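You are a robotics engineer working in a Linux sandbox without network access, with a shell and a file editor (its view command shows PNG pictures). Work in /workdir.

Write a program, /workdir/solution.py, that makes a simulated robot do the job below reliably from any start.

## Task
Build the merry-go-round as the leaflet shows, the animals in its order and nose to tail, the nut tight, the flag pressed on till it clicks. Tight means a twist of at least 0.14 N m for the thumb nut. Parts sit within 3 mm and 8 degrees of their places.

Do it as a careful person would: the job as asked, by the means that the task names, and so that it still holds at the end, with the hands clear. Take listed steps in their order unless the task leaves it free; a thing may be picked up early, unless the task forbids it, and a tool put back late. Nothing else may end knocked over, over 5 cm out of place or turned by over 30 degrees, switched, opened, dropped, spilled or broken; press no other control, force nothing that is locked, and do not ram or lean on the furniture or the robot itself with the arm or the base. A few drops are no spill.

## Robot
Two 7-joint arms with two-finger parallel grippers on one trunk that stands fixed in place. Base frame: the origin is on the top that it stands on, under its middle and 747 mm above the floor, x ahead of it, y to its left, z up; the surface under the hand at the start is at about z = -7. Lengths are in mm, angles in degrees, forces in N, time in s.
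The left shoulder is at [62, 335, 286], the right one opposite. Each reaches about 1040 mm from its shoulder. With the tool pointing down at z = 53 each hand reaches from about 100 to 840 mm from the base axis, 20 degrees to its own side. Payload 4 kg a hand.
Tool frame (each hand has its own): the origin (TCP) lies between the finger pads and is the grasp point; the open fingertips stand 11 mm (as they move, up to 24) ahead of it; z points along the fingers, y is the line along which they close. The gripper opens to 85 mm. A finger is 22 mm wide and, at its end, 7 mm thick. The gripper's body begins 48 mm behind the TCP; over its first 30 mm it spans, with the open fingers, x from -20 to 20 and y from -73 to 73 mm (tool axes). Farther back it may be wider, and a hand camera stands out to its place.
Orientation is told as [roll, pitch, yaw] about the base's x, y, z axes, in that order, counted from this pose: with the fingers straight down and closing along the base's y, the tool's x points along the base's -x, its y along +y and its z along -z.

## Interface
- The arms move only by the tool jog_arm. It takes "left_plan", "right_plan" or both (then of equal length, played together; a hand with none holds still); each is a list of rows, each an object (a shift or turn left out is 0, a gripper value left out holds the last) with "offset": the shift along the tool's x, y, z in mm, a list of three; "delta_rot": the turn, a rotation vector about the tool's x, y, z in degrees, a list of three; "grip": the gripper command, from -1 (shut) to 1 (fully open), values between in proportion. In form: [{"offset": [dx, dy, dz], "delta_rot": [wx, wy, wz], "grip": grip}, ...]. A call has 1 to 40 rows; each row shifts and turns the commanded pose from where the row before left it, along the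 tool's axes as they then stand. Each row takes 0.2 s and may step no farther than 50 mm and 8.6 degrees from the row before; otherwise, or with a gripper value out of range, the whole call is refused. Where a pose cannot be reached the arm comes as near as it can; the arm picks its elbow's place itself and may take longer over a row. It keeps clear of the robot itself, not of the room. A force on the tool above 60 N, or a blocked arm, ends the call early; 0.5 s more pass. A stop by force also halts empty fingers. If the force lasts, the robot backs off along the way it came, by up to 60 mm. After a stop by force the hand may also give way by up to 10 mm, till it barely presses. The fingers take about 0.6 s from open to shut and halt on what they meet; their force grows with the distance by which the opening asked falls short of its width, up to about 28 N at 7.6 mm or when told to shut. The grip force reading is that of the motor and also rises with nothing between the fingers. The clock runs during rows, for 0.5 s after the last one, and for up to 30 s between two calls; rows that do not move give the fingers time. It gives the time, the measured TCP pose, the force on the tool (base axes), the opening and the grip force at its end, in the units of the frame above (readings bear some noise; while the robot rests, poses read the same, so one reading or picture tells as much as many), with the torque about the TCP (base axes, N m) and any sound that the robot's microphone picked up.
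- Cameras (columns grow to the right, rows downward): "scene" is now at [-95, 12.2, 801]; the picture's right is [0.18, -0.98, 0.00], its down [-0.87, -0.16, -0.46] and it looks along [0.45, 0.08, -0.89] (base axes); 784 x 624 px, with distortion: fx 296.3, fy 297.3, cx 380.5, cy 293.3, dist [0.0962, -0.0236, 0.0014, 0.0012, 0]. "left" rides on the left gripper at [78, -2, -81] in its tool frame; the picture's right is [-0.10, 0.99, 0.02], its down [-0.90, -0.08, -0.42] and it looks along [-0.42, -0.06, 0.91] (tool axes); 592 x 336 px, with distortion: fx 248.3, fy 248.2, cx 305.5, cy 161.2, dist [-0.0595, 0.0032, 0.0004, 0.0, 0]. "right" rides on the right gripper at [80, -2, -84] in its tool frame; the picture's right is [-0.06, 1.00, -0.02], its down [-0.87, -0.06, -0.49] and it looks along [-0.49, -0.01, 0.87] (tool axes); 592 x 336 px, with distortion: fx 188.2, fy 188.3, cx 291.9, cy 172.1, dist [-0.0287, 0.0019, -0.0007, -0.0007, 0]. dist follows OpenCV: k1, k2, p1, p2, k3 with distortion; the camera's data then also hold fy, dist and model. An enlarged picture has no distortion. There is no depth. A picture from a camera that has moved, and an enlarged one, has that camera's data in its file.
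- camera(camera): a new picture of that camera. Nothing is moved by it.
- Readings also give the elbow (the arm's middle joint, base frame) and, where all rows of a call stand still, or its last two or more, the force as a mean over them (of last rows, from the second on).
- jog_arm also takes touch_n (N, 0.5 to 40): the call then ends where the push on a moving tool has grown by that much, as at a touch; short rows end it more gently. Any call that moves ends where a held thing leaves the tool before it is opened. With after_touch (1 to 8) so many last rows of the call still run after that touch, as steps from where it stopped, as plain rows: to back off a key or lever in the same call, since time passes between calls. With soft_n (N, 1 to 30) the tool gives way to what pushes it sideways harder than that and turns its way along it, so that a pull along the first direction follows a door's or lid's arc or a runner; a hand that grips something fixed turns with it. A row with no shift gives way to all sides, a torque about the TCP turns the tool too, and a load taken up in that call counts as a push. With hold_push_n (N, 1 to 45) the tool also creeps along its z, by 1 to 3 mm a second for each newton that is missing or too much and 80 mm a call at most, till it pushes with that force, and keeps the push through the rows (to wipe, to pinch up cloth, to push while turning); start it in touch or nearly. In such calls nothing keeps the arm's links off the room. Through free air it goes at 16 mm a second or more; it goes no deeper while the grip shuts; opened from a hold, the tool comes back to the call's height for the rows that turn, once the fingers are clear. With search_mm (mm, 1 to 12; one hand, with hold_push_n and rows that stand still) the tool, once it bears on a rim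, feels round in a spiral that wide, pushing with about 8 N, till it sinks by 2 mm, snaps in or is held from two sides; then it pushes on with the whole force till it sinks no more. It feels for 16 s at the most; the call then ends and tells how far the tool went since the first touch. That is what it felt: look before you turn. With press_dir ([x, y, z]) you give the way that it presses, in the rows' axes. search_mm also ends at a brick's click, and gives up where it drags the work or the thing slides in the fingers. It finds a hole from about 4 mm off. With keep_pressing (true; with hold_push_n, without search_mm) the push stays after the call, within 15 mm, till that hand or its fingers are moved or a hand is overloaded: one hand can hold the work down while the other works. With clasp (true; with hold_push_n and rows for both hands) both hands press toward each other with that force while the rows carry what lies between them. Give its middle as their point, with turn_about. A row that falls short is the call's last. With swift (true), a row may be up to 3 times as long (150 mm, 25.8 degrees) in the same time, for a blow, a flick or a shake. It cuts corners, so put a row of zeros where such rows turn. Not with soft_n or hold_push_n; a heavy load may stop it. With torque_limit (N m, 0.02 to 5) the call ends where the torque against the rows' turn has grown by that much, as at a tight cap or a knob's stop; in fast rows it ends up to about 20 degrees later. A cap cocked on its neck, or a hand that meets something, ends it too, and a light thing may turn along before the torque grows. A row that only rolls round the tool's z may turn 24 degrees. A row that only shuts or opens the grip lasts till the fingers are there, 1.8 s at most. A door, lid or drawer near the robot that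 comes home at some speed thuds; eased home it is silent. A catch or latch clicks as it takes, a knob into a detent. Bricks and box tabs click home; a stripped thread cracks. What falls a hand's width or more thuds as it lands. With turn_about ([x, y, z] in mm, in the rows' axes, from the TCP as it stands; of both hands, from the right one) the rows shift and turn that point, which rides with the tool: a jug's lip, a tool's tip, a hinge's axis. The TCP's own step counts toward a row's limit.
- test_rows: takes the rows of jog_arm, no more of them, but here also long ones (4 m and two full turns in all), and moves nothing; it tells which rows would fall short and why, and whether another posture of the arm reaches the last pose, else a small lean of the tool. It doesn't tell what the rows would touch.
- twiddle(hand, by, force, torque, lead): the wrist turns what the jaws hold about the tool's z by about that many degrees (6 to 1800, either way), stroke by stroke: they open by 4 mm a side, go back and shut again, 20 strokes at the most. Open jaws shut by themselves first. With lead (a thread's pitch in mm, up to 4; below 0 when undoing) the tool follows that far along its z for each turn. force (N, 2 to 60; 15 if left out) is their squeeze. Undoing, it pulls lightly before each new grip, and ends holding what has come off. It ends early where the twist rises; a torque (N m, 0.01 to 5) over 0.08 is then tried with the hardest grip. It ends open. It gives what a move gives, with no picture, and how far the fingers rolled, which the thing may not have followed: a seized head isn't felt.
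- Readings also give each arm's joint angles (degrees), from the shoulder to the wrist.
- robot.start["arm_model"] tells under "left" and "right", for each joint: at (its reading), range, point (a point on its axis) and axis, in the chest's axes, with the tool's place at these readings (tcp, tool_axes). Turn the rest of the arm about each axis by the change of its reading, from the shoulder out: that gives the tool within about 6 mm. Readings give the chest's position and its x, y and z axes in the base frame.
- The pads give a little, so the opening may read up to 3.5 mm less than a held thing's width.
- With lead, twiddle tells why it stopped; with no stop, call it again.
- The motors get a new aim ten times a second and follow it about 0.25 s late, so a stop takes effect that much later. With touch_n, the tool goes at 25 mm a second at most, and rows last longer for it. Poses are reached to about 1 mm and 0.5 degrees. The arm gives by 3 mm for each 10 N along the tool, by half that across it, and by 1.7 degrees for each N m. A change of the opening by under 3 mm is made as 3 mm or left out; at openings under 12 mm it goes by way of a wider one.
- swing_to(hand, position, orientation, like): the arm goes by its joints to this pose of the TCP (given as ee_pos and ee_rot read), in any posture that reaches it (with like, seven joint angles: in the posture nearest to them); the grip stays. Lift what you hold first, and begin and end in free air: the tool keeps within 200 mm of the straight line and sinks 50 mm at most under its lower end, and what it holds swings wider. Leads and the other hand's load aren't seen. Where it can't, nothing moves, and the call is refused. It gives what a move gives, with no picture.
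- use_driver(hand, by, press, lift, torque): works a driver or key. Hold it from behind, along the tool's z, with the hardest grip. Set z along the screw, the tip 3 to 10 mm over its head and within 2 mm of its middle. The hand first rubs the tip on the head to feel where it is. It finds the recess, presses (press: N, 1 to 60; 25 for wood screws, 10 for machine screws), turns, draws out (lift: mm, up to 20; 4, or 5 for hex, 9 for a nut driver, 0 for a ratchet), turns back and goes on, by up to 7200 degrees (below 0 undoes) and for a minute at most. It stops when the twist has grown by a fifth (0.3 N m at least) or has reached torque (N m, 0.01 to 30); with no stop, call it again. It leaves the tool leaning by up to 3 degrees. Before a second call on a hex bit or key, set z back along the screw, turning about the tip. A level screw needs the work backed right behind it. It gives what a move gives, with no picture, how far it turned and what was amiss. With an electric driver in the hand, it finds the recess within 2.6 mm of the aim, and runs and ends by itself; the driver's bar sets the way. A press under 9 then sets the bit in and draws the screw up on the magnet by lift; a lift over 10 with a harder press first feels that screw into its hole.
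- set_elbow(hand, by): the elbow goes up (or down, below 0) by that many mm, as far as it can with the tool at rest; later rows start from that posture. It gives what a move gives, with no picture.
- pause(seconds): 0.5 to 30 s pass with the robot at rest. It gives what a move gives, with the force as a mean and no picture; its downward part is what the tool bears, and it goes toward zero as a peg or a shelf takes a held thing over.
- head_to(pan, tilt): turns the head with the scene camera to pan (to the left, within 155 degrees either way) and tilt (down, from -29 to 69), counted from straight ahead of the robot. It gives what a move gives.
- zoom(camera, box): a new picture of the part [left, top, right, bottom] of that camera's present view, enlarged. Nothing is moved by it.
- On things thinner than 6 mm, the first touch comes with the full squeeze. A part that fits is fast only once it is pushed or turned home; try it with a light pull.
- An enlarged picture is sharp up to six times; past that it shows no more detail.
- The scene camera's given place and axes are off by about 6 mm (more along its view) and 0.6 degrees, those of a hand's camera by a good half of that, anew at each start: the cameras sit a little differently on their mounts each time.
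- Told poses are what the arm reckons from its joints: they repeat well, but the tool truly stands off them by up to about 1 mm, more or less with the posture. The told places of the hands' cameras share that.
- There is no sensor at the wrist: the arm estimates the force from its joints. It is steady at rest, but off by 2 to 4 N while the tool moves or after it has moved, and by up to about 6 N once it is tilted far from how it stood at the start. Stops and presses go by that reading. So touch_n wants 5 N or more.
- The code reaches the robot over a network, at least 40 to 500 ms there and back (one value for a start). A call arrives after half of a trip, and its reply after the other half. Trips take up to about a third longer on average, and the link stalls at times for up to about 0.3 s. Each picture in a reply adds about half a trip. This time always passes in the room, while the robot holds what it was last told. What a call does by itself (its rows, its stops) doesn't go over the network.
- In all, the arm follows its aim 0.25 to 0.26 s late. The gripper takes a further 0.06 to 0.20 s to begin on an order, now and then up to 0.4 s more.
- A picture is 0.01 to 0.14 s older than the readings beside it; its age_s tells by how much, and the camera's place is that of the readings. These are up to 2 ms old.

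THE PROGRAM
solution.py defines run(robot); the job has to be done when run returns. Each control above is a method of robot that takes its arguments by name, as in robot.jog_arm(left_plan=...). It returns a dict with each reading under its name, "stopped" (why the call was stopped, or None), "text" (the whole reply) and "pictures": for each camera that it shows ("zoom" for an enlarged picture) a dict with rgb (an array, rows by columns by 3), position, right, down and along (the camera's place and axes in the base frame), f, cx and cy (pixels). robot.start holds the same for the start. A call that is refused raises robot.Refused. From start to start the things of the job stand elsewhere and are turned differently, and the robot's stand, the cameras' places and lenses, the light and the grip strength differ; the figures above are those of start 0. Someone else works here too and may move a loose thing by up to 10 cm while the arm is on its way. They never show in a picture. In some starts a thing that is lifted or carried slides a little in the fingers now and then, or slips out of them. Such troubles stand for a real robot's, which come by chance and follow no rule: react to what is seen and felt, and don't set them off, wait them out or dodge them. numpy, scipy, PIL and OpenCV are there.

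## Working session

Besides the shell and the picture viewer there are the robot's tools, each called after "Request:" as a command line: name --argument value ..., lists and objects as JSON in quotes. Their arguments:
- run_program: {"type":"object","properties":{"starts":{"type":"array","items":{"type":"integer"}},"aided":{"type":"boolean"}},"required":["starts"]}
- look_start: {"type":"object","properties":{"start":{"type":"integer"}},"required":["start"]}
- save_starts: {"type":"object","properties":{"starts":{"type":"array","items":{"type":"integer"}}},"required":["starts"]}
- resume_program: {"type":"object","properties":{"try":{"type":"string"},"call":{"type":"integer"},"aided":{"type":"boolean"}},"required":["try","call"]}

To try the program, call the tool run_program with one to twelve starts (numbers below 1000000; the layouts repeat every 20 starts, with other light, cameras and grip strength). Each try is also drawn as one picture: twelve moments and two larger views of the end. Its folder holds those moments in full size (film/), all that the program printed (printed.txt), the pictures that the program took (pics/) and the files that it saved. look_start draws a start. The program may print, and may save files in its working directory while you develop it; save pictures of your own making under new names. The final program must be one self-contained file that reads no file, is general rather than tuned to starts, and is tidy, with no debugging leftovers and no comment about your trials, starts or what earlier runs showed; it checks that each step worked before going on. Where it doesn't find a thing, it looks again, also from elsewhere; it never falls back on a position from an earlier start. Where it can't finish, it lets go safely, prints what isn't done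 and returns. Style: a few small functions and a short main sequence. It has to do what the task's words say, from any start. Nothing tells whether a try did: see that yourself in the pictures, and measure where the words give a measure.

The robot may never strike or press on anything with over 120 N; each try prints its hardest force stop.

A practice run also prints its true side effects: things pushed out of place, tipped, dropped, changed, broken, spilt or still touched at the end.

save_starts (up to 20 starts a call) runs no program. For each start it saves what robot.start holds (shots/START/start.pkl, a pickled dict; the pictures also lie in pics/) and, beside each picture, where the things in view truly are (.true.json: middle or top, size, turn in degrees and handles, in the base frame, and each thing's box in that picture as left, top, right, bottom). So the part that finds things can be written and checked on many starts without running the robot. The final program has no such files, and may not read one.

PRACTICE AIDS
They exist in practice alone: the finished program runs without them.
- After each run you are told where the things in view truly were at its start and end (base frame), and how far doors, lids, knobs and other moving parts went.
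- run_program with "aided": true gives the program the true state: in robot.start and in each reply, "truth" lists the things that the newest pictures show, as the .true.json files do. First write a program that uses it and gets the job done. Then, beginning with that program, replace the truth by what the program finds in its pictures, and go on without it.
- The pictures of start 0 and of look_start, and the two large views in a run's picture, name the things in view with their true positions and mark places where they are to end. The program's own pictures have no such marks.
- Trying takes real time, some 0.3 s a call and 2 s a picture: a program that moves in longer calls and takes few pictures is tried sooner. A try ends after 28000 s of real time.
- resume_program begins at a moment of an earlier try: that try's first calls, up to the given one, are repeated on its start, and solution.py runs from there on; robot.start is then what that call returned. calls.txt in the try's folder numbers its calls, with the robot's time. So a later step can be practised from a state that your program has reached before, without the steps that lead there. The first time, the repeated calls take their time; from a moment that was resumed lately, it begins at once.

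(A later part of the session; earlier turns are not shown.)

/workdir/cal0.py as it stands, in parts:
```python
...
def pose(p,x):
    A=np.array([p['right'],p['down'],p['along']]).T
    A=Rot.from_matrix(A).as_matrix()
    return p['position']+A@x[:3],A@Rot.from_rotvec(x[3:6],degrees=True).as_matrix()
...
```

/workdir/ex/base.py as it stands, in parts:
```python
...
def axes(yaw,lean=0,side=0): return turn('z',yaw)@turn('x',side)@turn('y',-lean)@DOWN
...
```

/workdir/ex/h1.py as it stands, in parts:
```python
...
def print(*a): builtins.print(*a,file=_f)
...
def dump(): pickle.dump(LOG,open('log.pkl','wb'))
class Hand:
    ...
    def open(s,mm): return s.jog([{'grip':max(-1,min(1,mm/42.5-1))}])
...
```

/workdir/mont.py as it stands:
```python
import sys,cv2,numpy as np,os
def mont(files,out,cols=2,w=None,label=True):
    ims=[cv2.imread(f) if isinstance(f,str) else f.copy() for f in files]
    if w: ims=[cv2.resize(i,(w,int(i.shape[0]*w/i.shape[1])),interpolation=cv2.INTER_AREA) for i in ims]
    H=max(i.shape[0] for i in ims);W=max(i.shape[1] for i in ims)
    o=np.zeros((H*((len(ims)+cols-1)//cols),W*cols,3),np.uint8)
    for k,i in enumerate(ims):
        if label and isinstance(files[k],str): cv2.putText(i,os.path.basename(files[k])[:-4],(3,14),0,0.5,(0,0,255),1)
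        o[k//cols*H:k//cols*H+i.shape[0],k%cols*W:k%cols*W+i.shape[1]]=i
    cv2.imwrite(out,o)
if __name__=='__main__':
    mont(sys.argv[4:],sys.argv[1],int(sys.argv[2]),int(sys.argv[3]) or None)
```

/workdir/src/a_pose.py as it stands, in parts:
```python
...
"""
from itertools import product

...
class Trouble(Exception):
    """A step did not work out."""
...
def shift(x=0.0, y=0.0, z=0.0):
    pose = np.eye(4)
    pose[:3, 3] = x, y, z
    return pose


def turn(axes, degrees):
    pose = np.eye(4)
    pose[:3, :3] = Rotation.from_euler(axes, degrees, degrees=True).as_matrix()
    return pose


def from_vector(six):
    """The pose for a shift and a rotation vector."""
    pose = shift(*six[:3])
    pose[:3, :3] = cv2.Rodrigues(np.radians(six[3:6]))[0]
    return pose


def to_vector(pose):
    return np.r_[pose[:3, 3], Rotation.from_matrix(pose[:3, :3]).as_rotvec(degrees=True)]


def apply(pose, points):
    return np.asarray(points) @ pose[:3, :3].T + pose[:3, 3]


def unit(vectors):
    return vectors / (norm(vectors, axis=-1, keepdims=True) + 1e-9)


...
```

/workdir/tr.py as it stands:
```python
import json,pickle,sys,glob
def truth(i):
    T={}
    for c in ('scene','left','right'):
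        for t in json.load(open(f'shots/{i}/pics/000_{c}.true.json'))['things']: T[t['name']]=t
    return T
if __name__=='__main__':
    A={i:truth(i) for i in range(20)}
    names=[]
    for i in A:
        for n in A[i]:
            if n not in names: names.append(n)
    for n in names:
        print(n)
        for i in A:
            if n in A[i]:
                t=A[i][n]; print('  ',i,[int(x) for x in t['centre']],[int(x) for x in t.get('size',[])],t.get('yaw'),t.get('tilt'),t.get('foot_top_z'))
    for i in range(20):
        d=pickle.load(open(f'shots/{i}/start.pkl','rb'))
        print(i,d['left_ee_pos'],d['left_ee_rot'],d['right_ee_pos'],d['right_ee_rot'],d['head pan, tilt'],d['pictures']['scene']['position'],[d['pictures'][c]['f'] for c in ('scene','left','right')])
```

View /workdir/v/a.png

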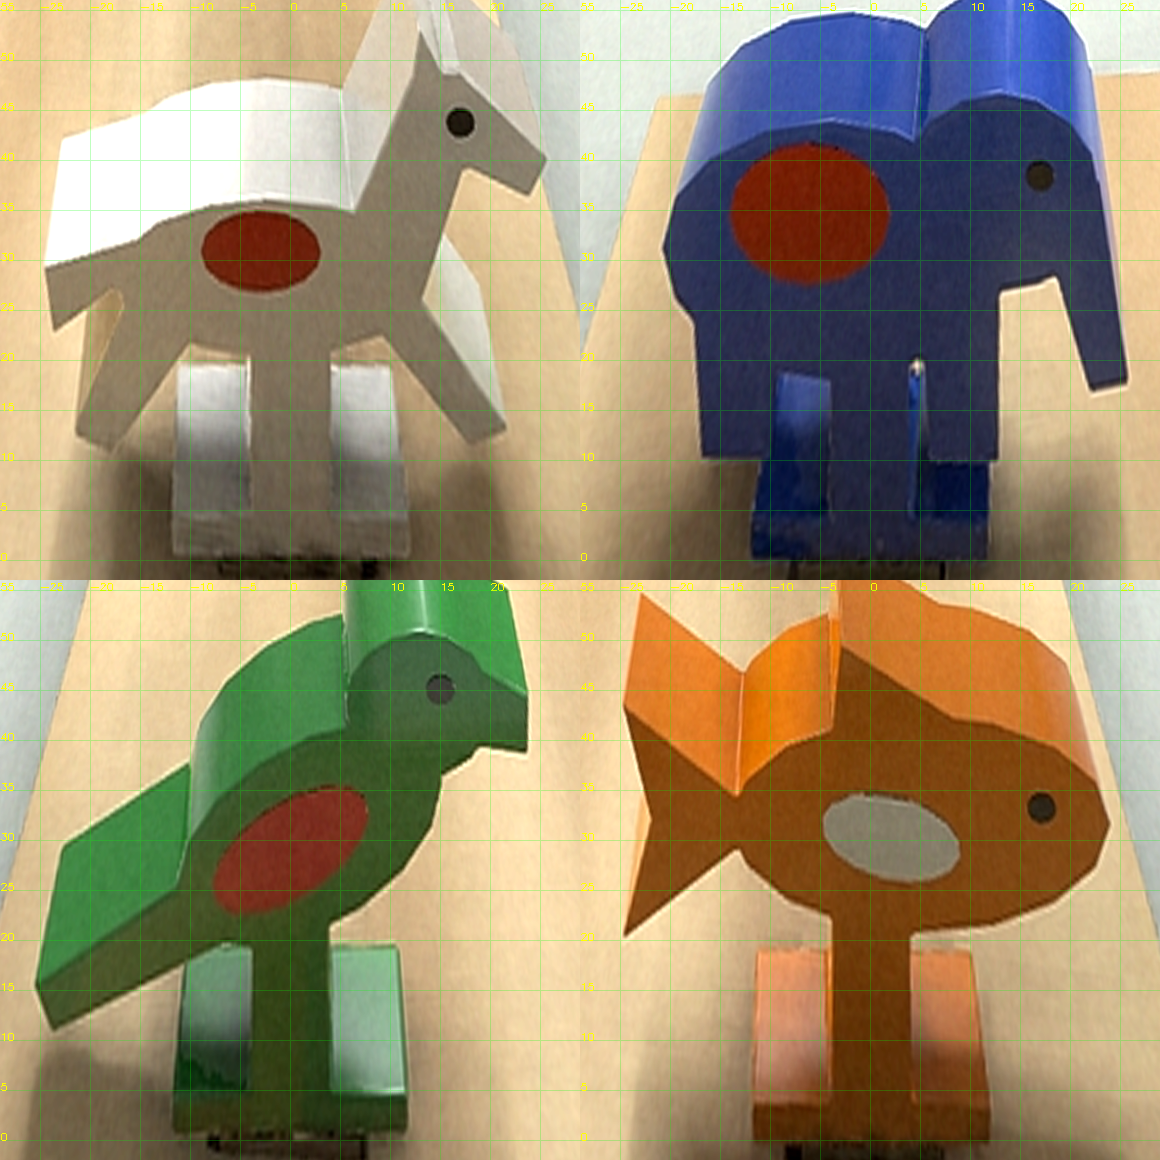

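View /workdir/v/b.png

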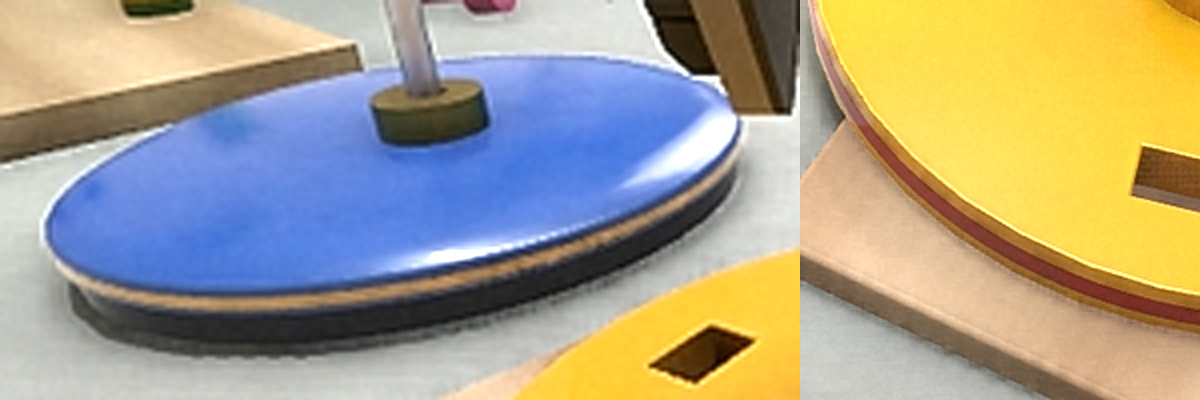

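```bash
cd /workdir && cat > src/b_shapes.py <<'E'

# ---------------------------------------------------------------- models of the things

def pairs(*numbers):
    """Points of a plane, as complex numbers."""
    return np.reshape(numbers, (-1, 2)) @ [1, 1j]


def oval(x, z, long, short, angle=0):
    rim = np.exp(2j * np.pi * np.arange(14) / 14)
    return x + 1j * z + (long * rim.real + 1j * short * rim.imag) * np.exp(1j * np.radians(angle))


def rectangle(left, right, bottom, top):
    return pairs(left, bottom, right, bottom, right, top, left, top)


def upright(point, y=0.0):
    return np.array([point.real, y, point.imag])


def dots(outline, spacing):
    """Points along a closed outline, each with the direction of its side."""
    for start, side in zip(outline, np.roll(outline, -1) - outline):
        count = int(np.ceil(abs(side) / spacing))
        for k in range(count):
            yield start + side * (k + 0.5) / count, side / abs(side)


class Solid:
    """An anticlockwise outline in the x-z plane, spun round z or drawn out along y.

    Its edges are rows of point, direction and the normals of the two faces that meet there.
    Paint is a list of outlines on the flat faces; on a spun solid, a corner without a bend is paint.
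    """

    def __init__(self, outline, thickness=None, paint=(), pose=np.eye(4)):
        self.outline, self.thickness, self.to_local = outline, thickness, inv(pose)
        self.sides = np.roll(outline, -1) - outline
        normals = -1j * self.sides / abs(self.sides)
        corners = [[upright(v) for v in row] for row in zip(outline, np.roll(normals, 1), normals)]
        spacing = max(2, np.ptp(outline.real) / 25, np.ptp(outline.imag) / 25)
        rows = self.drawn_edges(corners, spacing, paint) if thickness else self.spun_edges(corners, spacing)
        self.edges = np.array(list(rows)) @ pose[:3, :3].T
        self.edges[:, 0] += pose[:3, 3]

    def spun_edges(self, corners, spacing):
        across = np.array([0, 1.0, 0])
        rings = [([point, across, a, b], int(np.clip(3 * point[0], 12, 72))) for point, a, b in corners if point[0]]
        for point, way in dots(self.outline, spacing):
            normal, bend = upright(-1j * way), across * way.imag * np.tan(np.pi / 48)
            if way.imag > 0.5:
                rings.append(([upright(point), upright(way), normal - bend, normal + bend], 48))
        for edge, count in rings:
            yield from np.array(edge) @ Rotation.from_euler('z', np.c_[:count] * 2 * np.pi / count).as_matrix()

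    def drawn_edges(self, corners, spacing, paint):
        across, half = np.array([0, 1.0, 0]), self.thickness / 2
        for (point, a, b), y in product(corners, (-0.6, 0, 0.6)):
            yield point + across * y * half, across, a, b
        for face, line in product((-1, 1), (self.outline, *paint)):
            for point, way in dots(line, spacing):
                other = upright(-1j * way) if line is self.outline else across * face
                yield upright(point, half * face), upright(way), across * face, other

    def distance(self, points):
        """How far points lie outside the solid (below 0 inside)."""
        x, y, z = apply(self.to_local, points).T
        offset = ((x if self.thickness else np.hypot(x, y)) + 1j * z)[:, None] - self.outline
        gap = abs(offset - np.clip((offset / self.sides).real, 0, 1) * self.sides).min(1)
        gap[np.angle(np.roll(offset, -1, 1) * offset.conj()).sum(1) > np.pi] *= -1
        if not self.thickness:
            return gap
        beside = abs(y) - self.thickness / 2
        return np.where((gap > 0) & (beside > 0), np.hypot(gap, beside), np.maximum(gap, beside))


def ring(radius, height, bore, stripes=()):
    return [Solid(np.r_[bore, radius + 1j * np.r_[0, stripes, height], bore + 1j * height])]


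def animal(saddle, eye, *body):
    foot = pairs(-4, 4, -12, 4, -12, 0, -7, 0, -7, -9, 7, -9, 7, 0, 12, 0, 12, 4, 4, 4)
    return [Solid(np.r_[foot, pairs(*body)], 10, [oval(*saddle), oval(*eye, 1.5, 1.5)[::2]])]


def flat(outline, bottom, top, paint=()):
    return Solid(outline, top - bottom, paint, shift(z=(bottom + top) / 2) @ turn('x', -90))


SHAPES = {
    'base': [Solid(pairs(0, 0, 76, 0, 76, 10, 78, 11, 78, 16, 78, 18, 76, 20, 4, 20, 4, 140, 3, 142,
                         3, 158.5, 1.5, 161, 0, 161))],
    'collar': ring(13, 10, 4.5),
    'deck': [Solid(pairs(4.5, 0, 72, 0, 72, 10, 15, 10, 15, 28, 4.5, 28))]
            + [flat(rectangle(44.5, 55.5, -7.5, 7.5) * 1j ** k, 1, 10) for k in range(4)],
    'column': ring(11, 44, 4.5),
    'roof': [Solid(pairs(4.5, 0, 76, 0, 76, 4, 15, 20, 15, 32, 4.5, 32))],
    'nut': ring(14, 13, 4.3),
    'flag': [Solid(pairs(3, 0, 9, 0, 9, 15, 1.8, 18.5, 1.8, 46, 0, 46, 0, 13, 3, 13)),
             Solid(pairs(1, 30, 21, 38, 1, 46), 2)],
    'horse': animal((-3, 30.4, 6, 4), (17, 43.3), 4, 20.3, 9.2, 22, 17.8, 11.1, 21.6, 12.8, 13.2, 25.6,
                    17.5, 38.7, 24, 36, 25.5, 39.9, 16.6, 48.2, 14.8, 48.2, 13, 52, 12, 47.5, 6.4, 34.4,
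                    -3, 35.6, -10, 34.6, -15, 31.7, -24.6, 28.7, -23.6, 22.6, -17.2, 26.6, -16.8, 24.6,
                    -21.5, 12.5, -18, 10.7, -10, 21.3, -4, 20.2),
    'elephant': animal((-6.1, 34.6, 7.9, 7), (16.9, 38.4), 4, 20, 5, 20, 5.8, 10, 12.8, 10, 12.9, 26.8,
                       18.6, 28.2, 22, 16.8, 25.7, 17.6, 22.8, 36, 21.6, 41, 17.8, 45.4, 13, 47, 8.5, 45.6,
                       4.3, 42.2, -3.5, 44, -11, 42.7, -16, 40, -19.6, 35.8, -20.8, 31, -19.6, 26.3,
                       -17.8, 23.6, -16.8, 10.2, -9.9, 10.2, -9, 19, -4, 18),
    'parrot': animal((0, 28.3, 8.9, 4.5, 35), (15, 44.3), 4, 21, 7.5, 23.3, 11.5, 26.6, 14.2, 30.8,
                     15.2, 35.6, 19, 38.5, 23.7, 37.9, 23.7, 43.7, 19.3, 46.3, 17, 49.2, 13, 50.3, 9, 49.1,
                     6, 45.6, 5.5, 40.4, 0, 39.3, -5, 36.3, -9.3, 30, -11.3, 24.1, -25.4, 15, -23.7, 10.2,
                     -9, 18.3, -4, 19),
    'fish': animal((2, 30.2, 6.9, 4.1, -15), (17, 33.2), 4, 20.6, 12, 21.5, 18.3, 23.8, 22.4, 27.4,
                   23.9, 31.5, 22.4, 35.8, 18.3, 39.3, 12, 41.6, 8, 42.2, -2.9, 49.4, -3.9, 41, -8.4, 39.3,
                   -13.4, 34.4, -24.7, 43.4, -22, 32, -24.7, 20.3, -13.4, 29, -12.4, 27.4, -8.4, 24, -4, 22.3),
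    'rack': [flat(rectangle(-75, 75, -140, 140), 0, 14,
                  [rectangle(32.5, 47.5, y - 5.5, y + 5.5) for y in (-105, -35, 35, 105)])],
}


class Thing:
    """A model at its size, with the pose where it was last seen (None if that is not known)."""

    def __init__(self, name, scale=1.0, pose=None, solids=None):
        self.name, self.scale, self.pose = name, scale, pose
        self.solids = solids or SHAPES[name]
        self.edges = np.concatenate([solid.edges for solid in self.solids])
        bend = (unit(self.edges[:, 2]) * unit(self.edges[:, 3])).sum(1)
        self.marked = (bend < 0.8) | (bend > 0.9999)
        self.box = np.array([self.edges[:, 0].min(0), self.edges[:, 0].max(0)])

    def at(self, pose):
        other = copy(self)
        other.pose = pose
        return other

    @property
    def middle(self):
        return apply(self.pose, self.box.mean(0) * self.scale)

    @property
    def size(self):
        return np.ptp(self.box, axis=0) * self.scale

    def distance(self, points, far):
        local = apply(inv(self.pose), points) / self.scale
        near = ((local > self.box[0] - far) & (local < self.box[1] + far)).all(-1)
        gap = np.full(near.shape, np.inf)
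        if near.any():
            gap[near] = np.min([solid.distance(local[near]) for solid in self.solids], axis=0) * self.scale
        return gap

    def visible_edges(self, eye, others=()):
        """Points and directions of the edges that show from a place, in the model's own frame."""
        sight = unit(apply(inv(self.pose), eye) / self.scale - self.edges[:, 0])
        facing = (self.edges[:, 2:] * sight[:, None]).sum(2) > 0
        shown = np.where(self.marked, facing.any(1), facing[:, 0] != facing[:, 1])
        edges, sight = self.edges[shown], sight[shown]
        steps = 1 + np.arange(14)[:, None] ** 1.7
        rays = apply(self.pose, (edges[:, :1] + sight[:, None] * steps) * self.scale)
        free = np.all([thing.distance(rays, 0).min(1) > -0.1 for thing in (self, *others)], axis=0)
        return edges[free, 0], edges[free, 1]

E
sed -i 's/^from itertools import product/from copy import copy\nfrom itertools import product/' src/a_pose.py
cat > src/c_vision.py <<'E'

# ---------------------------------------------------------------- seeing

def sample(image, pixels):
    pixels = np.float32(pixels)
    return cv2.remap(image, pixels[..., 0], pixels[..., 1], cv2.INTER_LINEAR)


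class Picture:
    """An enlarged, undistorted picture from a hand's camera."""

    def __init__(self, hand, data):
        self.hand, self.tool, self.opening = hand, hand.pose, hand.opening
        self.focal, self.centre = data['f'], np.array([data['cx'], data['cy']])
        self.rgb = np.float32(data['rgb'] / hand.grey)
        self.fields = {}
        self.clear = np.ones(self.rgb.shape[:2], np.float32)
        for piece in finger_pieces(self.opening):
            cv2.fillConvexPoly(self.clear, cv2.convexHull(np.int32(self.project(apply(self.tool, piece)))), 0)

    @property
    def eye(self):
        return (self.tool @ self.hand.mount)[:3, 3]

    def project(self, points):
        local = apply(inv(self.tool @ self.hand.mount), points)
        return local[..., :2] / np.maximum(local[..., 2:], 1) * self.focal + self.centre

    def sharpness(self, thing):
        """Pixels for each mm at a thing."""
        return self.focal / norm(thing.middle - self.eye)

    def edge_strength(self, pixels, normals, blur, saturate):
        """How well the picture shows edges with these normals at these pixels."""
        blur = max(1, round(blur))
        if blur not in self.fields:
            smooth = cv2.GaussianBlur(self.rgb, (0, 0), blur)
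            slope = (np.gradient(smooth, axis=1) + 1j * np.gradient(smooth, axis=0)) * blur
            field = (slope ** 2).sum(2) * self.clear
            self.fields[blur] = np.float32(np.dstack([field.real, field.imag]))
        field = sample(self.fields[blur], pixels) @ [1, 1j]
        along = (field * (normals @ [1, -1j]) ** 2).real
        return along / (abs(field) + 0.025 ** 2) if saturate else along / np.sqrt(abs(field) + 1e-9)

    def outline(self, thing, others=()):
        """The edge points of a thing that this picture should show, their pixels and normals."""
        points, ways = thing.visible_edges(self.eye, others)
        pixels = self.project(apply(thing.pose, points * thing.scale))
        ahead = self.project(apply(thing.pose, (points + 0.1 * ways) * thing.scale)) - pixels
        shown = sample(self.clear, pixels[None])[0] > 0.9 if len(pixels) else []
        return points[shown], pixels[shown], unit(ahead[shown, ::-1] * [1, -1])

    def match(self, thing, reach, others=()):
        """Pairs the edge points of a thing with the best edges within reach (mm) of them."""
        points, pixels, normals = self.outline(thing, others)
        if len(points) < 10:
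            raise Trouble(f'the {thing.name} is out of sight')
        reach = max(2.5, reach * self.sharpness(thing))
        steps = np.linspace(-reach, reach, 21)
        strength = self.edge_strength(pixels + normals * steps[:, None, None], normals, reach / 6, False)
        before, here, after = strength[:-2], strength[1:-1], strength[2:]
        peaks = here * (here > before) * (here >= after)
        best = (peaks * np.exp(-(steps[1:-1, None] / reach) ** 2)).argmax(0), np.arange(len(points))
        offset = steps[best[0] + 1] + reach / 20 * ((after - before) / (2 * here - before - after + 1e-9))[best]
        found = peaks[best] > 0.012
        return points[found], (pixels + normals * offset[:, None])[found], normals[found]

    def score(self, thing, others=()):
        """From 0 to 1: how much of a thing's outline shows where it is thought to be."""
        points, pixels, normals = self.outline(thing, others)
        if len(points) < 30:
            return 0
        steps = np.linspace(-1, 1, 3)[:, None, None] * max(1, 0.2 * self.sharpness(thing))
        return self.edge_strength(pixels + normals * steps, normals, 1, True).max(0).mean()

    def slide(self, thing, reach, step, others=()):
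        """Slides a thing over the table to where its outline suits best; gives that score and thing."""
        points, _, normals = self.outline(thing, others)
        if len(points) < 30:
            return 0, thing
        every = len(points) // 100 + 1
        moves = np.mgrid[-reach:reach + 0.1:step, -reach:reach + 0.1:step, :1].reshape(3, -1).T
        pixels = self.project(apply(thing.pose, points[::every] * thing.scale) + moves[:, None])
        scores = self.edge_strength(pixels, normals[::every], 0.4 * step * self.sharpness(thing), True).mean(1)
        return scores.max(), thing.at(shift(*moves[scores.argmax()]) @ thing.pose)


def fit(change, spread, pictures, reaches, others=()):
    """Finds the values for change(values), which gives a thing, that lay its edges on the pictures'."""
    values = np.zeros(len(spread))
    for reach in reaches:
        thing = change(values * spread)
        matches = [(picture, *picture.match(thing, reach, others)) for picture in pictures]
        noise = [max(0.5, reach * picture.sharpness(thing) / 5) for picture in pictures]

        def misfit(values):
            thing = change(values * spread)
            errors = np.concatenate([((picture.project(apply(thing.pose, points * thing.scale)) - pixels)
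                                      * normals).sum(1) / n for (picture, points, pixels, normals), n in zip(matches, noise)])
            return np.r_[np.sign(errors) * np.sqrt(np.log1p(errors ** 2)) / 2, values]
        values = least_squares(misfit, values, max_nfev=8).x
    return change(values * spread)


def fit_pose(thing, pictures, spread=(5, 5, 5, 5, 5, 10), reaches=(2, 1.2, 0.7, 0.5), others=()):
    """The thing moved onto its edges; spread tells how far off it may be, in base axes."""
    pivot = shift(*thing.middle)
    rest = inv(pivot) @ thing.pose
    return fit(lambda six: thing.at(pivot @ from_vector(six) @ rest), np.array(spread, float), pictures, reaches, others)

E
cat > src/d_gripper.py <<'E'

def finger_pieces(opening):
    """The corners of the convex pieces of the gripper's fingers and palm, in the tool frame."""
    tip = np.interp(opening, [0, 30, 50, 70, 85], [24.5, 23.5, 21, 16.5, 11.5])
    half, elbow = opening / 2, np.interp(opening, [0, 30, 85], [64, 68, 70])
    pad = [(11, half, tip), (11, half + 7, tip), (11, half + 13.5, tip - 7), (11, half + 14, tip - 38), (11, half, tip - 38)]
    link = [(19.5, half + 4, tip - 38), (19.5, half + 33, tip - 45), (19.5, elbow, tip - 93), (19.5, 8, -75)]
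    palm = [(30, 0, -48), (30, 20, -48), (38, 38, -80), (38, 0, -80)]
    return [np.r_[np.multiply(piece, [1, side, 1]), np.multiply(piece, [-1, side, 1])]
            for piece, side in product((pad, link, palm), (-1, 1))]

E
cat > dev.py <<'E'
import pickle,glob,time,sys
for f in sorted(glob.glob('/workdir/src/*.py')): exec(compile(open(f).read(),f,'exec'))
from mont import mont
np.set_printoptions(precision=2,suppress=True,linewidth=200)
class H: pass
def load(run):
    L=pickle.load(open(run+'/log.pkl','rb')); meta=L[0]; hands={}
    for n in ('left','right'):
        h=hands[n]=H(); h.name=n; h.mount=meta['mount'][n]; h.mount[:3,:3]=Rotation.from_matrix(h.mount[:3,:3]).as_matrix(); h.told=h.mount
        h.grey=np.median([p for p in L[1:] if p['hand']==n and p['tag']=='wide'][-1]['rgb'][:200,150:450].reshape(-1,3),0)
    P=[]
    for p in L[1:]:
        h=hands[p['hand']]; h.pose,h.opening=p['tool'],p['w']; q=Picture(h,p); q.tag=p['tag']; q.raw=p['rgb']; P.append(q)
    return meta['truth'],hands,P
RUNS=sorted(glob.glob('/workdir/runs/01[67]_*'),key=lambda r:int(r.split('start')[1]))
def draw(p,*things,others=(),k=1):
    im=np.uint8(np.clip(p.rgb[...,::-1]*140*(.6+.4*p.clear[...,None])+30*(1-p.clear[...,None]),0,255)); im=cv2.resize(im,None,fx=k,fy=k,interpolation=cv2.INTER_CUBIC)
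    for t in things:
        for u in p.outline(t,others)[1]: cv2.circle(im,tuple(np.int32(((u+.5)*k-.5)*8)),8,(255,255,0),-1,cv2.LINE_AA,3)
    return np.ascontiguousarray(im[::-1,::-1])
E
cat > t5.py <<'E'
from dev import *
from tr import truth
out={}
for r in RUNS:
    T,hands,P=load(r); i=int(r.split('start')[1]); t0=time.time()
    for n,h in hands.items():
        pics=[p for p in P if p.tag=='cal' and p.hand is h]
        best=[]
        for t in (T['base'],truth(i)['merry-go-round base']):
            s=t['size'][0]/156; b0=Thing('base',s,shift(*t['centre'][:2],t['foot_top_z'][0]))
            good=[p for p in pics if p.slide(b0,8,2)[0]>.35]
            if len(good)>len(best): best,b=good,b0
        if len(best)<2: print(i,n,'few',len(best)); continue
        def change(v):
            h.mount=h.told@from_vector(v); o=b.at(shift(*v[6:9])@b.pose); o.scale=b.scale*(1+v[9]); return o
        f=fit(change,np.array([3,3,5,.35,.35,.35,20,20,20,.1]),best,(6,4,2,1,.7))
        print(i,n[0],len(best),to_vector(inv(h.told)@h.mount),(f.pose-b.pose)[:3,3],round(156*(f.scale-b.scale),2),np.array([p.score(f) for p in best]))
        out[i,n]=h.mount,f.pose,f.scale,[P.index(p) for p in best]
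pickle.dump(out,open('cal.pkl','wb')); print(time.time()-t0)
mont([draw(p,f)[:,100:500] for p in best],'v/a.png',3)
E
python t5.py
```

```text
0 l 6 [ 2.58  3.19  2.78 -0.39  0.14  0.34] [-0.16 -0.4  -2.6 ] -1.11 [0.88 0.88 0.97 0.86 0.97 0.87]
0 right few 1
1 l 6 [ 2.8   1.39  1.51 -0.31 -0.16  0.01] [-0.4   0.37 -0.58] -2.84 [0.86 0.85 0.94 0.87 0.88 0.89]
1 r 6 [ 0.9  -0.96 -7.29  0.04 -0.13 -0.1 ] [-0.64 -0.   -2.75] 1.77 [0.91 0.92 0.93 0.89 0.93 0.9 ]
2 l 3 [ 5.2   1.89 -3.25  0.42  0.17 -0.28] [ 0.51  0.05 -4.85] 2.04 [0.93 0.91 0.89]
2 r 6 [-0.76 -5.22 -1.58  0.11  0.09 -0.09] [-0.02  0.03 -4.9 ] 3.88 [0.9  0.91 0.97 0.85 0.96 0.91]
3 l 6 [ 2.62  2.1  -0.58 -0.4   0.    0.12] [-0.14  0.33 -2.  ] 0.98 [0.91 0.87 0.93 0.87 0.94 0.9 ]
3 r 5 [ 2.08 -2.62  0.2  -0.56 -0.31  0.37] [ 0.26  0.18 -1.97] 0.42 [0.89 0.85 0.9  0.91 0.87]
4 l 6 [ 3.03  1.43 -3.49 -0.01  0.03 -0.26] [-0.57  0.41 -2.26] -0.27 [0.88 0.87 0.97 0.88 0.96 0.86]
4 r 6 [-3.03 -4.54 -1.7  -0.09  0.35 -0.36] [ 0.09 -0.44 -4.78] 2.89 [0.86 0.87 0.96 0.88 0.95 0.89]
5 l 6 [ 0.73 -0.74 -0.55 -0.69  0.19 -0.11] [-0.41 -0.53 -1.91] -1.39 [0.86 0.88 0.94 0.87 0.96 0.89]
5 r 6 [-1.89 -3.11  4.89 -0.47  0.22 -0.24] [-0.06 -0.32 -1.54] -1.25 [0.89 0.87 0.92 0.85 0.95 0.87]
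6 l 5 [ 0.26 -3.42  0.75 -0.22  0.02 -0.4 ] [-0.35 -0.76 -2.06] -1.18 [0.88 0.87 0.96 0.92 0.9 ]
6 r 4 [-5.19 -1.31 -8.8   0.47 -0.27  0.08] [-0.42 -0.63 -7.34] 7.36 [0.89 0.88 0.89 0.97]
9 l 5 [ 1.95 -0.55  4.1  -0.42  0.04  0.37] [-0.18 -0.36 -1.46] -2.33 [0.87 0.86 0.93 0.9  0.87]
9 r 6 [ 0.25  1.13 -0.95 -0.22 -0.02 -0.12] [ 0.47 -1.14 -0.83] -1.04 [0.87 0.88 0.97 0.9  0.96 0.86]
11 l 6 [ 1.86  1.53  1.31 -0.08 -0.4  -0.04] [-0.1  -0.01 -2.12] -2.06 [0.9  0.89 0.96 0.92 0.93 0.9 ]
11 r 6 [-1.7  -2.51 -1.64 -0.39 -0.29  0.04] [ 0.07  0.32 -2.08] -1.47 [0.85 0.88 0.94 0.91 0.97 0.89]
12 l 6 [ 3.07 -0.42 -3.4   0.54  0.12  0.07] [ 0.04  0.14 -7.55] 5.52 [0.87 0.86 0.96 0.86 0.97 0.88]
12 r 6 [-1.86 -2.01 -0.05  0.07 -0.01 -0.19] [-0.43  0.31 -3.52] 1.33 [0.92 0.9  0.97 0.88 0.98 0.91]
14 l 6 [ 1.14 -2.12  8.85 -0.34 -0.22  0.44] [0.83 0.92 0.08] -4.41 [0.9  0.85 0.82 0.91 0.91 0.88]
14 r 5 [-0.2  -1.63 -0.69  0.22  0.3  -0.05] [-0.74 -1.41 -2.27] 0.8 [0.93 0.88 0.87 0.95 0.91]
15 l 4 [-0.92 -3.19 -0.82 -0.13  0.22 -0.13] [-0.19 -0.28 -4.85] 2.97 [0.93 0.96 0.91 0.91]
15 r 5 [ 1.36 -3.83  0.38 -0.78 -0.17  0.23] [ 0.16  0.04 -0.78] -1.38 [0.89 0.91 0.91 0.95 0.89]
17 l 6 [ 0.18  0.51 -7.19 -0.03 -0.04 -0.37] [ 0.12 -0.13 -1.97] -1.28 [0.85 0.87 0.97 0.83 0.97 0.89]
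17 r 6 [ 2.17 -1.48  0.47 -0.14  0.07 -0.11] [ 0.47 -0.15 -1.74] -1.64 [0.86 0.87 0.92 0.86 0.93 0.87]
0.5268049240112305
```

```bash
cd /workdir && cat > t6.py <<'E'
from dev import *
C=pickle.load(open('cal.pkl','rb'))
# unrolled rim: for each picture, rectify the vertical cylinder r=78 around the near side
ims=[]
for r in RUNS[1:7]:
    T,hands,P=load(r); i=int(r.split('start')[1]); m,pose,s,idx=C[i,'right']; hands['right'].mount=m
    print(i,T['rack']['size'],T['base']['size'],T['deck']['size'],T['roof']['size'],T['leaflet']['size'])
    p=P[idx[1]]; d=unit((p.eye-pose[:3,3])*[1,1,0]); a0=np.arctan2(d[1],d[0])
    a,z=np.meshgrid(a0+np.linspace(-1,1,200),np.arange(30,-5,-.1))
    im=sample(p.rgb,p.project(apply(pose,np.dstack([78*np.cos(a),78*np.sin(a),z])*s))); im=np.uint8(np.clip(im[...,::-1]*200,0,255)).copy()
    for k in range(0,30,2): cv2.line(im,(0,300-k*10),(10+20*(k%10==0),300-k*10),(0,255,0))
    ims.append(im)
mont(ims,'v/a.png',6)
E
python t6.py
```

```text
1 [266.0, 142.0, 13.0] [148.0, 148.0, 153.0] [137.0, 137.0, 27.0] [144.0, 144.0, 30.0] [420.0, 193.0, 265.0]
2 [270.0, 145.0, 13.0] [150.0, 150.0, 155.0] [139.0, 139.0, 27.0] [146.0, 146.0, 31.0] [420.0, 193.0, 265.0]
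3 [258.0, 138.0, 13.0] [144.0, 144.0, 149.0] [133.0, 133.0, 26.0] [140.0, 140.0, 30.0] [420.0, 193.0, 265.0]
4 [300.0, 160.0, 15.0] [167.0, 167.0, 172.0] [154.0, 154.0, 30.0] [163.0, 163.0, 34.0] [420.0, 193.0, 265.0]
5 [270.0, 145.0, 14.0] [151.0, 151.0, 155.0] [139.0, 139.0, 27.0] [147.0, 147.0, 31.0] [420.0, 193.0, 265.0]
6 [268.0, 143.0, 13.0] [149.0, 149.0, 154.0] [138.0, 138.0, 27.0] [145.0, 145.0, 31.0] [420.0, 193.0, 265.0]
```

View /workdir/v/a.png

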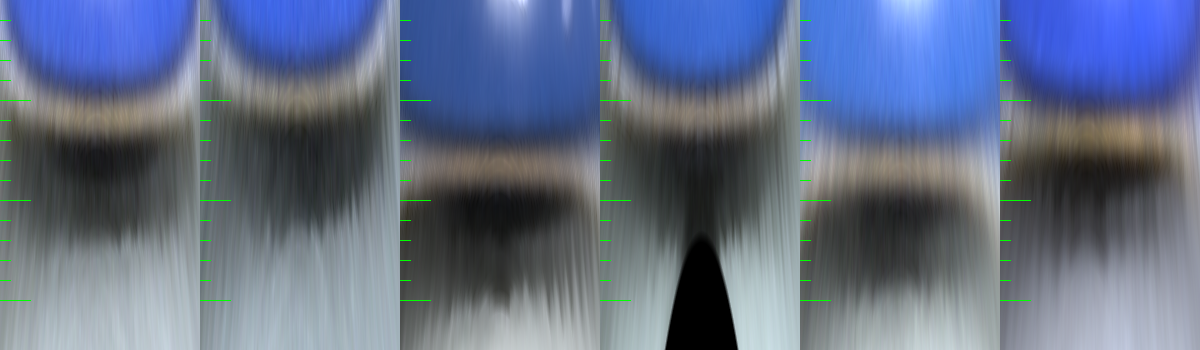

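```bash
cd /workdir && python - <<'E'
import re
s=open('src/c_vision.py').read()
s=s.replace("cv2.GaussianBlur(self.rgb, (0, 0), blur)","cv2.GaussianBlur(3 * self.rgb - 2 * self.rgb.mean(2, keepdims=True), (0, 0), blur)")
open('src/c_vision.py','w').write(s)
s=open('src/b_shapes.py').read()
s=s.replace("0, 0, 76, 0, 76, 10, 78, 11, 78, 16, 78, 18, 76, 20, 4, 20","0, 0, 40, 0, 78, 15, 75, 20, 4, 20")
open('src/b_shapes.py','w').write(s)
s=open('t5.py').read()
s=s.replace("s=t['size'][0]/156;","s=(T['rack']['size'][0]+T['rack']['size'][1]+t['size'][0]+T['deck']['size'][0]+T['roof']['size'][0])/(280+150+156+144+152);").replace("20,20,20,.1]","20,20,20,float(sys.argv[1])]")
open('t5.py','w').write(s)
E
cat >> dev.py <<'E'
def profile(pairs_,reach=1.0):
    """per-circle offsets of lathe vertices"""
    acc={}
    for p,t,*o in pairs_:
        pts,pix,n=p.match(t,reach,*o); pr=lambda q:p.project(apply(t.pose,q*t.scale)); u=pr(pts)
        e=((pix-u)*n).sum(1); jr=((pr(pts+unit(pts*[1,1,0]))-u)*n).sum(1); jz=((pr(pts+[0,0,1])-u)*n).sum(1); k=p.sharpness(t)
        for q,a,b,c in zip(pts,jr,jz,e):
            key=complex(round(np.hypot(*q[:2]),2),round(q[2],2))
            if abs(t.solids[0].outline-key).min()<.02: acc.setdefault(key,[]).append((a/k,b/k,c/k))
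    for key,v in sorted(acc.items(),key=lambda kv:(kv[0].imag,kv[0].real)):
        v=np.array(v); x=least_squares(lambda x:np.r_[v[:,:2]@x-v[:,2],x*.3],[0,0],loss='cauchy',f_scale=.2).x
        print(key,len(v),x,'mad',np.median(abs(v[:,:2]@x-v[:,2])).round(2))
E
cat > t6.py <<'E'
from dev import *
C=pickle.load(open('cal.pkl','rb')); A=[]
for r in RUNS[1:]:
    T,hands,P=load(r); i=int(r.split('start')[1])
    for n in hands:
        m,pose,s,idx=C[i,n]; hands[n].mount=m; A+=[(P[k],Thing('base',s,pose)) for k in idx[:4]]
profile(A,1.5)
E
python t5.py 1e-5 | cut -c1-110; python t6.py
```

```text
0 l 6 [ 2.18  3.2   1.67 -0.39  0.23  0.24] [-0.19 -0.42 -1.01] -0.0 [0.88 0.86 0.98 0.9  0.98 0.88]
0 right few 1
1 l 6 [ 2.43  1.76 -3.77 -0.23 -0.07 -0.13] [-0.44  0.36 -0.19] -0.0 [0.86 0.86 0.97 0.85 0.92 0.87]
1 r 6 [ 0.68  0.33  1.34  0.28 -0.1  -0.09] [-0.67  0.01 -1.99] 0.0 [0.89 0.9  0.94 0.89 0.95 0.88]
2 l 3 [ 6.36 -0.49 -2.78  0.05  0.09 -0.45] [-0.06 -0.18 -1.47] -0.0 [0.96 0.89 0.9 ]
2 r 6 [-0.66 -4.66  9.61  0.2   0.08 -0.06] [-0.06 -0.04 -3.19] 0.0 [0.89 0.9  0.98 0.88 0.98 0.9 ]
3 l 6 [ 2.46  2.25  2.34 -0.36  0.03  0.07] [-0.13  0.36  0.18] 0.0 [0.87 0.84 0.98 0.89 0.97 0.89]
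3 r 5 [ 1.56 -2.35  2.33 -0.48 -0.24  0.36] [ 0.13  0.29 -0.29] 0.0 [0.84 0.84 0.88 0.93 0.85]
4 l 6 [ 3.35  2.24 -3.96  0.12 -0.04 -0.2 ] [-0.5   0.44 -0.19] -0.0 [0.87 0.85 0.99 0.9  0.98 0.86]
4 r 6 [-2.8  -3.77  8.    0.04  0.33 -0.34] [ 0.08 -0.47 -3.64] 0.0 [0.86 0.85 0.96 0.9  0.98 0.88]
5 l 6 [ 0.92 -0.19 -2.12 -0.58  0.16 -0.06] [-0.4  -0.52 -0.53] -0.0 [0.84 0.87 0.96 0.89 0.98 0.88]
5 r 6 [-1.51 -2.78  3.7  -0.4   0.14 -0.02] [-0.08 -0.33 -0.07] -0.0 [0.9  0.89 0.94 0.86 0.97 0.86]
6 l 5 [ 0.25 -3.02 -1.06 -0.13  0.04 -0.45] [-0.43 -0.79 -1.09] 0.0 [0.83 0.85 0.97 0.91 0.89]
6 r 4 [-1.53 -2.56  7.59  0.32 -0.7  -1.32] [-0.52  0.82 -2.75] 0.0 [0.77 0.74 0.75 0.97]
9 l 5 [ 2.11  1.5   0.67 -0.13  0.    0.4 ] [-0.12 -0.28  0.34] 0.0 [0.87 0.82 0.98 0.91 0.87]
9 r 6 [-0.21  1.42 -1.46 -0.17  0.05 -0.18] [ 0.33 -1.15  0.98] -0.0 [0.88 0.86 0.98 0.89 0.98 0.85]
11 l 6 [ 1.94  1.44 -2.37 -0.08 -0.4  -0.04] [-0.16 -0.03 -1.32] -0.0 [0.9  0.88 0.97 0.9  0.95 0.9 ]
11 r 6 [-1.18 -2.36 -4.12 -0.36 -0.39  0.16] [ 0.04  0.32 -0.73] -0.0 [0.86 0.89 0.97 0.9  0.98 0.88]
12 l 6 [ 2.61 -2.07  0.97  0.17  0.2  -0.18] [ 0.05  0.11 -0.4 ] -0.0 [0.88 0.82 0.98 0.88 0.98 0.84]
12 r 6 [-1.26 -2.3   0.49 -0.03 -0.15 -0.11] [-0.42  0.47 -0.77] -0.0 [0.91 0.9  0.98 0.92 0.99 0.92]
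14 l 6 [ 0.25 -2.17 -1.76 -0.37  0.09  0.09] [0.31 0.27 0.69] 0.0 [0.88 0.85 0.86 0.91 0.89 0.87]
14 r 5 [-0.24 -0.7   5.08  0.4   0.3  -0.05] [-0.8  -1.48 -1.84] 0.0 [0.9  0.86 0.88 0.96 0.91]
15 l 4 [ 0.3  -4.35 -1.92 -0.39 -0.05  0.15] [-0.18  0.27 -0.05] -0.0 [0.9  0.98 0.9  0.91]
15 r 5 [ 0.55 -2.28 -2.67 -0.49 -0.01  0.15] [ 0.15  0.12 -0.03] -0.0 [0.85 0.9  0.9  0.97 0.86]
17 l 6 [ 0.36  0.91  2.31  0.06 -0.08 -0.32] [ 0.15 -0.14 -3.39] 0.0 [0.93 0.89 0.98 0.86 0.98 0.87]
17 r 6 [ 2.16 -0.84 -1.95 -0.02  0.09 -0.09] [ 0.52 -0.18 -0.2 ] -0.0 [0.87 0.88 0.94 0.86 0.95 0.85]
0.5431501865386963
(78+15j) 4794 [-0.04 -0.06] mad 0.17
(4+20j) 548 [-0.2 -0.3] mad 0.18
(75+20j) 4558 [ 0.14 -0.16] mad 0.42
(4+140j) 236 [-0.03  0.31] mad 0.21
(3+142j) 89 [ 0.89 -1.55] mad 0.23
(3+158.5j) 287 [-0.04 -0.05] mad 0.25
(1.5+161j) 862 [-0.03  0.13] mad 0.27
```

```bash
cd /workdir && python - <<'E'
s=open('src/b_shapes.py').read()
s=s.replace("0, 0, 40, 0, 78, 15, 75, 20, 4, 20, 4, 140, 3, 142,","0, 0, 78, 0, 78, 17, 77.3, 18.6, 76, 19.6, 74.5, 20, 4, 20, 4, 140, 3, 141,")
s=s.replace("""        self.box = np.array([self.edges[:, 0].min(0), self.edges[:, 0].max(0)])
""","").replace("""        bend = (unit(self.edges""","""        self.box = np.array([self.edges[:, 0].min(0), self.edges[:, 0].max(0)])
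        if name in ('base', 'deck'):  # their striped rims show edges that the models do not have
            self.edges = self.edges[self.edges[:, 0, 2] > 9]
        bend = (unit(self.edges""")
open('src/b_shapes.py','w').write(s)
s=open('t5.py').read()
s=s.replace("p.tag=='cal'","p.tag in('cal','wide')").replace("[0]>.35","[0]>.5")
open('t5.py','w').write(s)
E
python t5.py 1e-5 >/dev/null; python t6.py; python t5.py .1 | cut -c1-120
```

```text
(78+17j) 1259 [-0.25  0.16] mad 0.33
(77.3+18.6j) 2484 [-0.18 -0.03] mad 0.31
(76+19.6j) 158 [ 5.19 -3.6 ] mad 0.93
(4+20j) 604 [0.09 2.44] mad 0.49
(4+140j) 575 [ 0.11 -0.58] mad 0.71
(3+141j) 437 [ 1.02 -0.92] mad 1.03
(3+158.5j) 144 [-0.32  1.27] mad 0.39
(1.5+161j) 721 [0.7  1.08] mad 1.31
0 l 9 [ 2.35  3.41  1.45 -0.36  0.2   0.27] [-0.17 -0.48 -3.22] 0.04 [0.85 0.84 0.83 0.77 0.81 0.97 0.82 0.98 0.81]
0 r 4 [ 3.08  0.3   3.56 -0.15 -0.1   0.32] [ 0.15  1.27 -0.44] -1.2 [0.8  0.81 0.78 0.74]
1 l 9 [ 2.42  1.88 -3.36 -0.21 -0.07 -0.  ] [-0.45  0.42 -2.2 ] -0.29 [0.81 0.83 0.83 0.75 0.74 0.95 0.79 0.89 0.78]
1 r 9 [ 0.67 -0.84 -7.81  0.07 -0.07 -0.21] [-0.68 -0.08 -0.74] -1.13 [0.81 0.81 0.67 0.79 0.79 0.92 0.83 0.92 0.76]
2 l 6 [ 0.86  0.86 -0.31  0.06  0.09  0.13] [ 1.32 -0.17 -4.7 ] 7.94 [0.67 0.64 0.53 0.5  0.51 0.43]
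2 r 9 [-0.81 -4.98 -0.8   0.15  0.11 -0.08] [-0.03 -0.03 -2.34] -0.29 [0.85 0.86 0.81 0.78 0.81 0.97 0.86 0.97 0.78]
3 l 9 [ 2.52  2.46  3.06 -0.32  0.01  0.08] [-0.11  0.35 -1.62] -0.35 [0.87 0.84 0.83 0.82 0.81 0.97 0.83 0.95 0.82]
3 r 8 [ 1.58 -1.27  0.71 -0.33 -0.22  0.29] [ 0.22  0.25 -2.11] 0.59 [0.84 0.81 0.95 0.78 0.74 0.82 0.92 0.74]
4 l 9 [ 3.03  2.33 -1.61  0.14  0.01 -0.23] [-0.49  0.47 -1.8 ] -1.36 [0.84 0.84 0.83 0.78 0.77 0.98 0.84 0.98 0.77]
4 r 9 [-3.14 -4.44 -2.37 -0.05  0.36 -0.4 ] [ 0.01 -0.44 -2.63] -0.42 [0.84 0.83 0.84 0.71 0.74 0.94 0.85 0.96 0.73]
5 l 9 [ 0.78  0.13 -1.12 -0.54  0.19 -0.04] [-0.42 -0.5  -2.4 ] -0.6 [0.86 0.86 0.84 0.73 0.74 0.95 0.82 0.96 0.79]
5 r 9 [-1.33 -2.2   4.7  -0.3   0.12 -0.15] [-0.05 -0.34 -2.34] -0.5 [0.94 0.87 0.83 0.77 0.75 0.92 0.78 0.96 0.74]
6 l 8 [ 0.1  -3.42 -0.08 -0.21  0.07 -0.4 ] [-0.43 -0.78 -2.69] -0.58 [0.74 0.81 0.82 0.77 0.77 0.96 0.89 0.85]
6 r 7 [-0.84 -0.98 -4.51  0.22 -0.03 -0.22] [2.91 3.02 1.76] 1.16 [0.7  0.59 0.72 0.34 0.33 0.34 0.98]
9 l 8 [ 1.68 -0.38  1.85 -0.41  0.1   0.3 ] [-0.18 -0.31 -1.7 ] -0.66 [0.81 0.82 0.83 0.81 0.79 0.93 0.9  0.82]
9 r 9 [ 0.12  2.16 -0.54 -0.02 -0.02 -0.04] [ 0.32 -1.12 -1.09] -0.68 [0.85 0.84 0.81 0.77 0.81 0.98 0.82 0.98 0.76]
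11 l 9 [ 1.77  1.5  -2.13 -0.08 -0.37 -0.04] [-0.12 -0.06 -3.25] -0.17 [0.82 0.78 0.79 0.76 0.78 0.96 0.87 0.93 0.79]
11 r 9 [-1.61 -2.14  8.32 -0.34 -0.29 -0.04] [ 0.11  0.32 -0.2 ] -6.14 [0.56 0.52 0.79 0.7  0.75 0.95 0.84 0.97 0.74]
12 l 9 [ 2.63 -1.63  0.84  0.25  0.2  -0.15] [ 0.02  0.13 -3.2 ] 0.22 [0.84 0.85 0.84 0.79 0.8  0.97 0.8  0.97 0.79]
12 r 9 [-2.28 -1.44 -3.16  0.2   0.06 -0.38] [-0.46  0.23 -2.25] -0.47 [0.84 0.83 0.84 0.79 0.77 0.98 0.88 0.99 0.79]
14 l 9 [-0.42 -1.25 -3.08 -0.23  0.18  0.  ] [ 0.27  0.61 -1.35] 0.11 [0.72 0.79 0.78 0.8  0.7  0.92 0.84 0.86 0.77]
14 r 8 [ 0.11 -2.36 -5.29  0.15  0.21  0.13] [-0.98 -1.45 -0.86] -0.6 [0.76 0.76 0.92 0.79 0.78 0.87 0.94 0.76]
15 l 4 [-0.45 -3.83 -0.61 -0.33  0.06  0.02] [ 0.22  0.03 -1.45] -0.74 [0.83 0.97 0.85 0.83]
15 r 8 [ 0.51 -3.41 -0.05 -0.67 -0.02  0.08] [ 0.09  0.22 -0.85] -1.61 [0.85 0.81 0.83 0.76 0.85 0.86 0.95 0.81]
17 l 9 [ 0.21  0.23 -8.64 -0.08 -0.04 -0.25] [ 0.12 -0.15 -1.77] -0.58 [0.83 0.84 0.84 0.78 0.8  0.97 0.8  0.98 0.81]
17 r 9 [ 2.   -1.03 -1.39 -0.05  0.13 -0.18] [ 0.58 -0.16 -2.5 ] -0.29 [0.81 0.85 0.81 0.73 0.76 0.92 0.82 0.93 0.72]
0.6738793849945068
```

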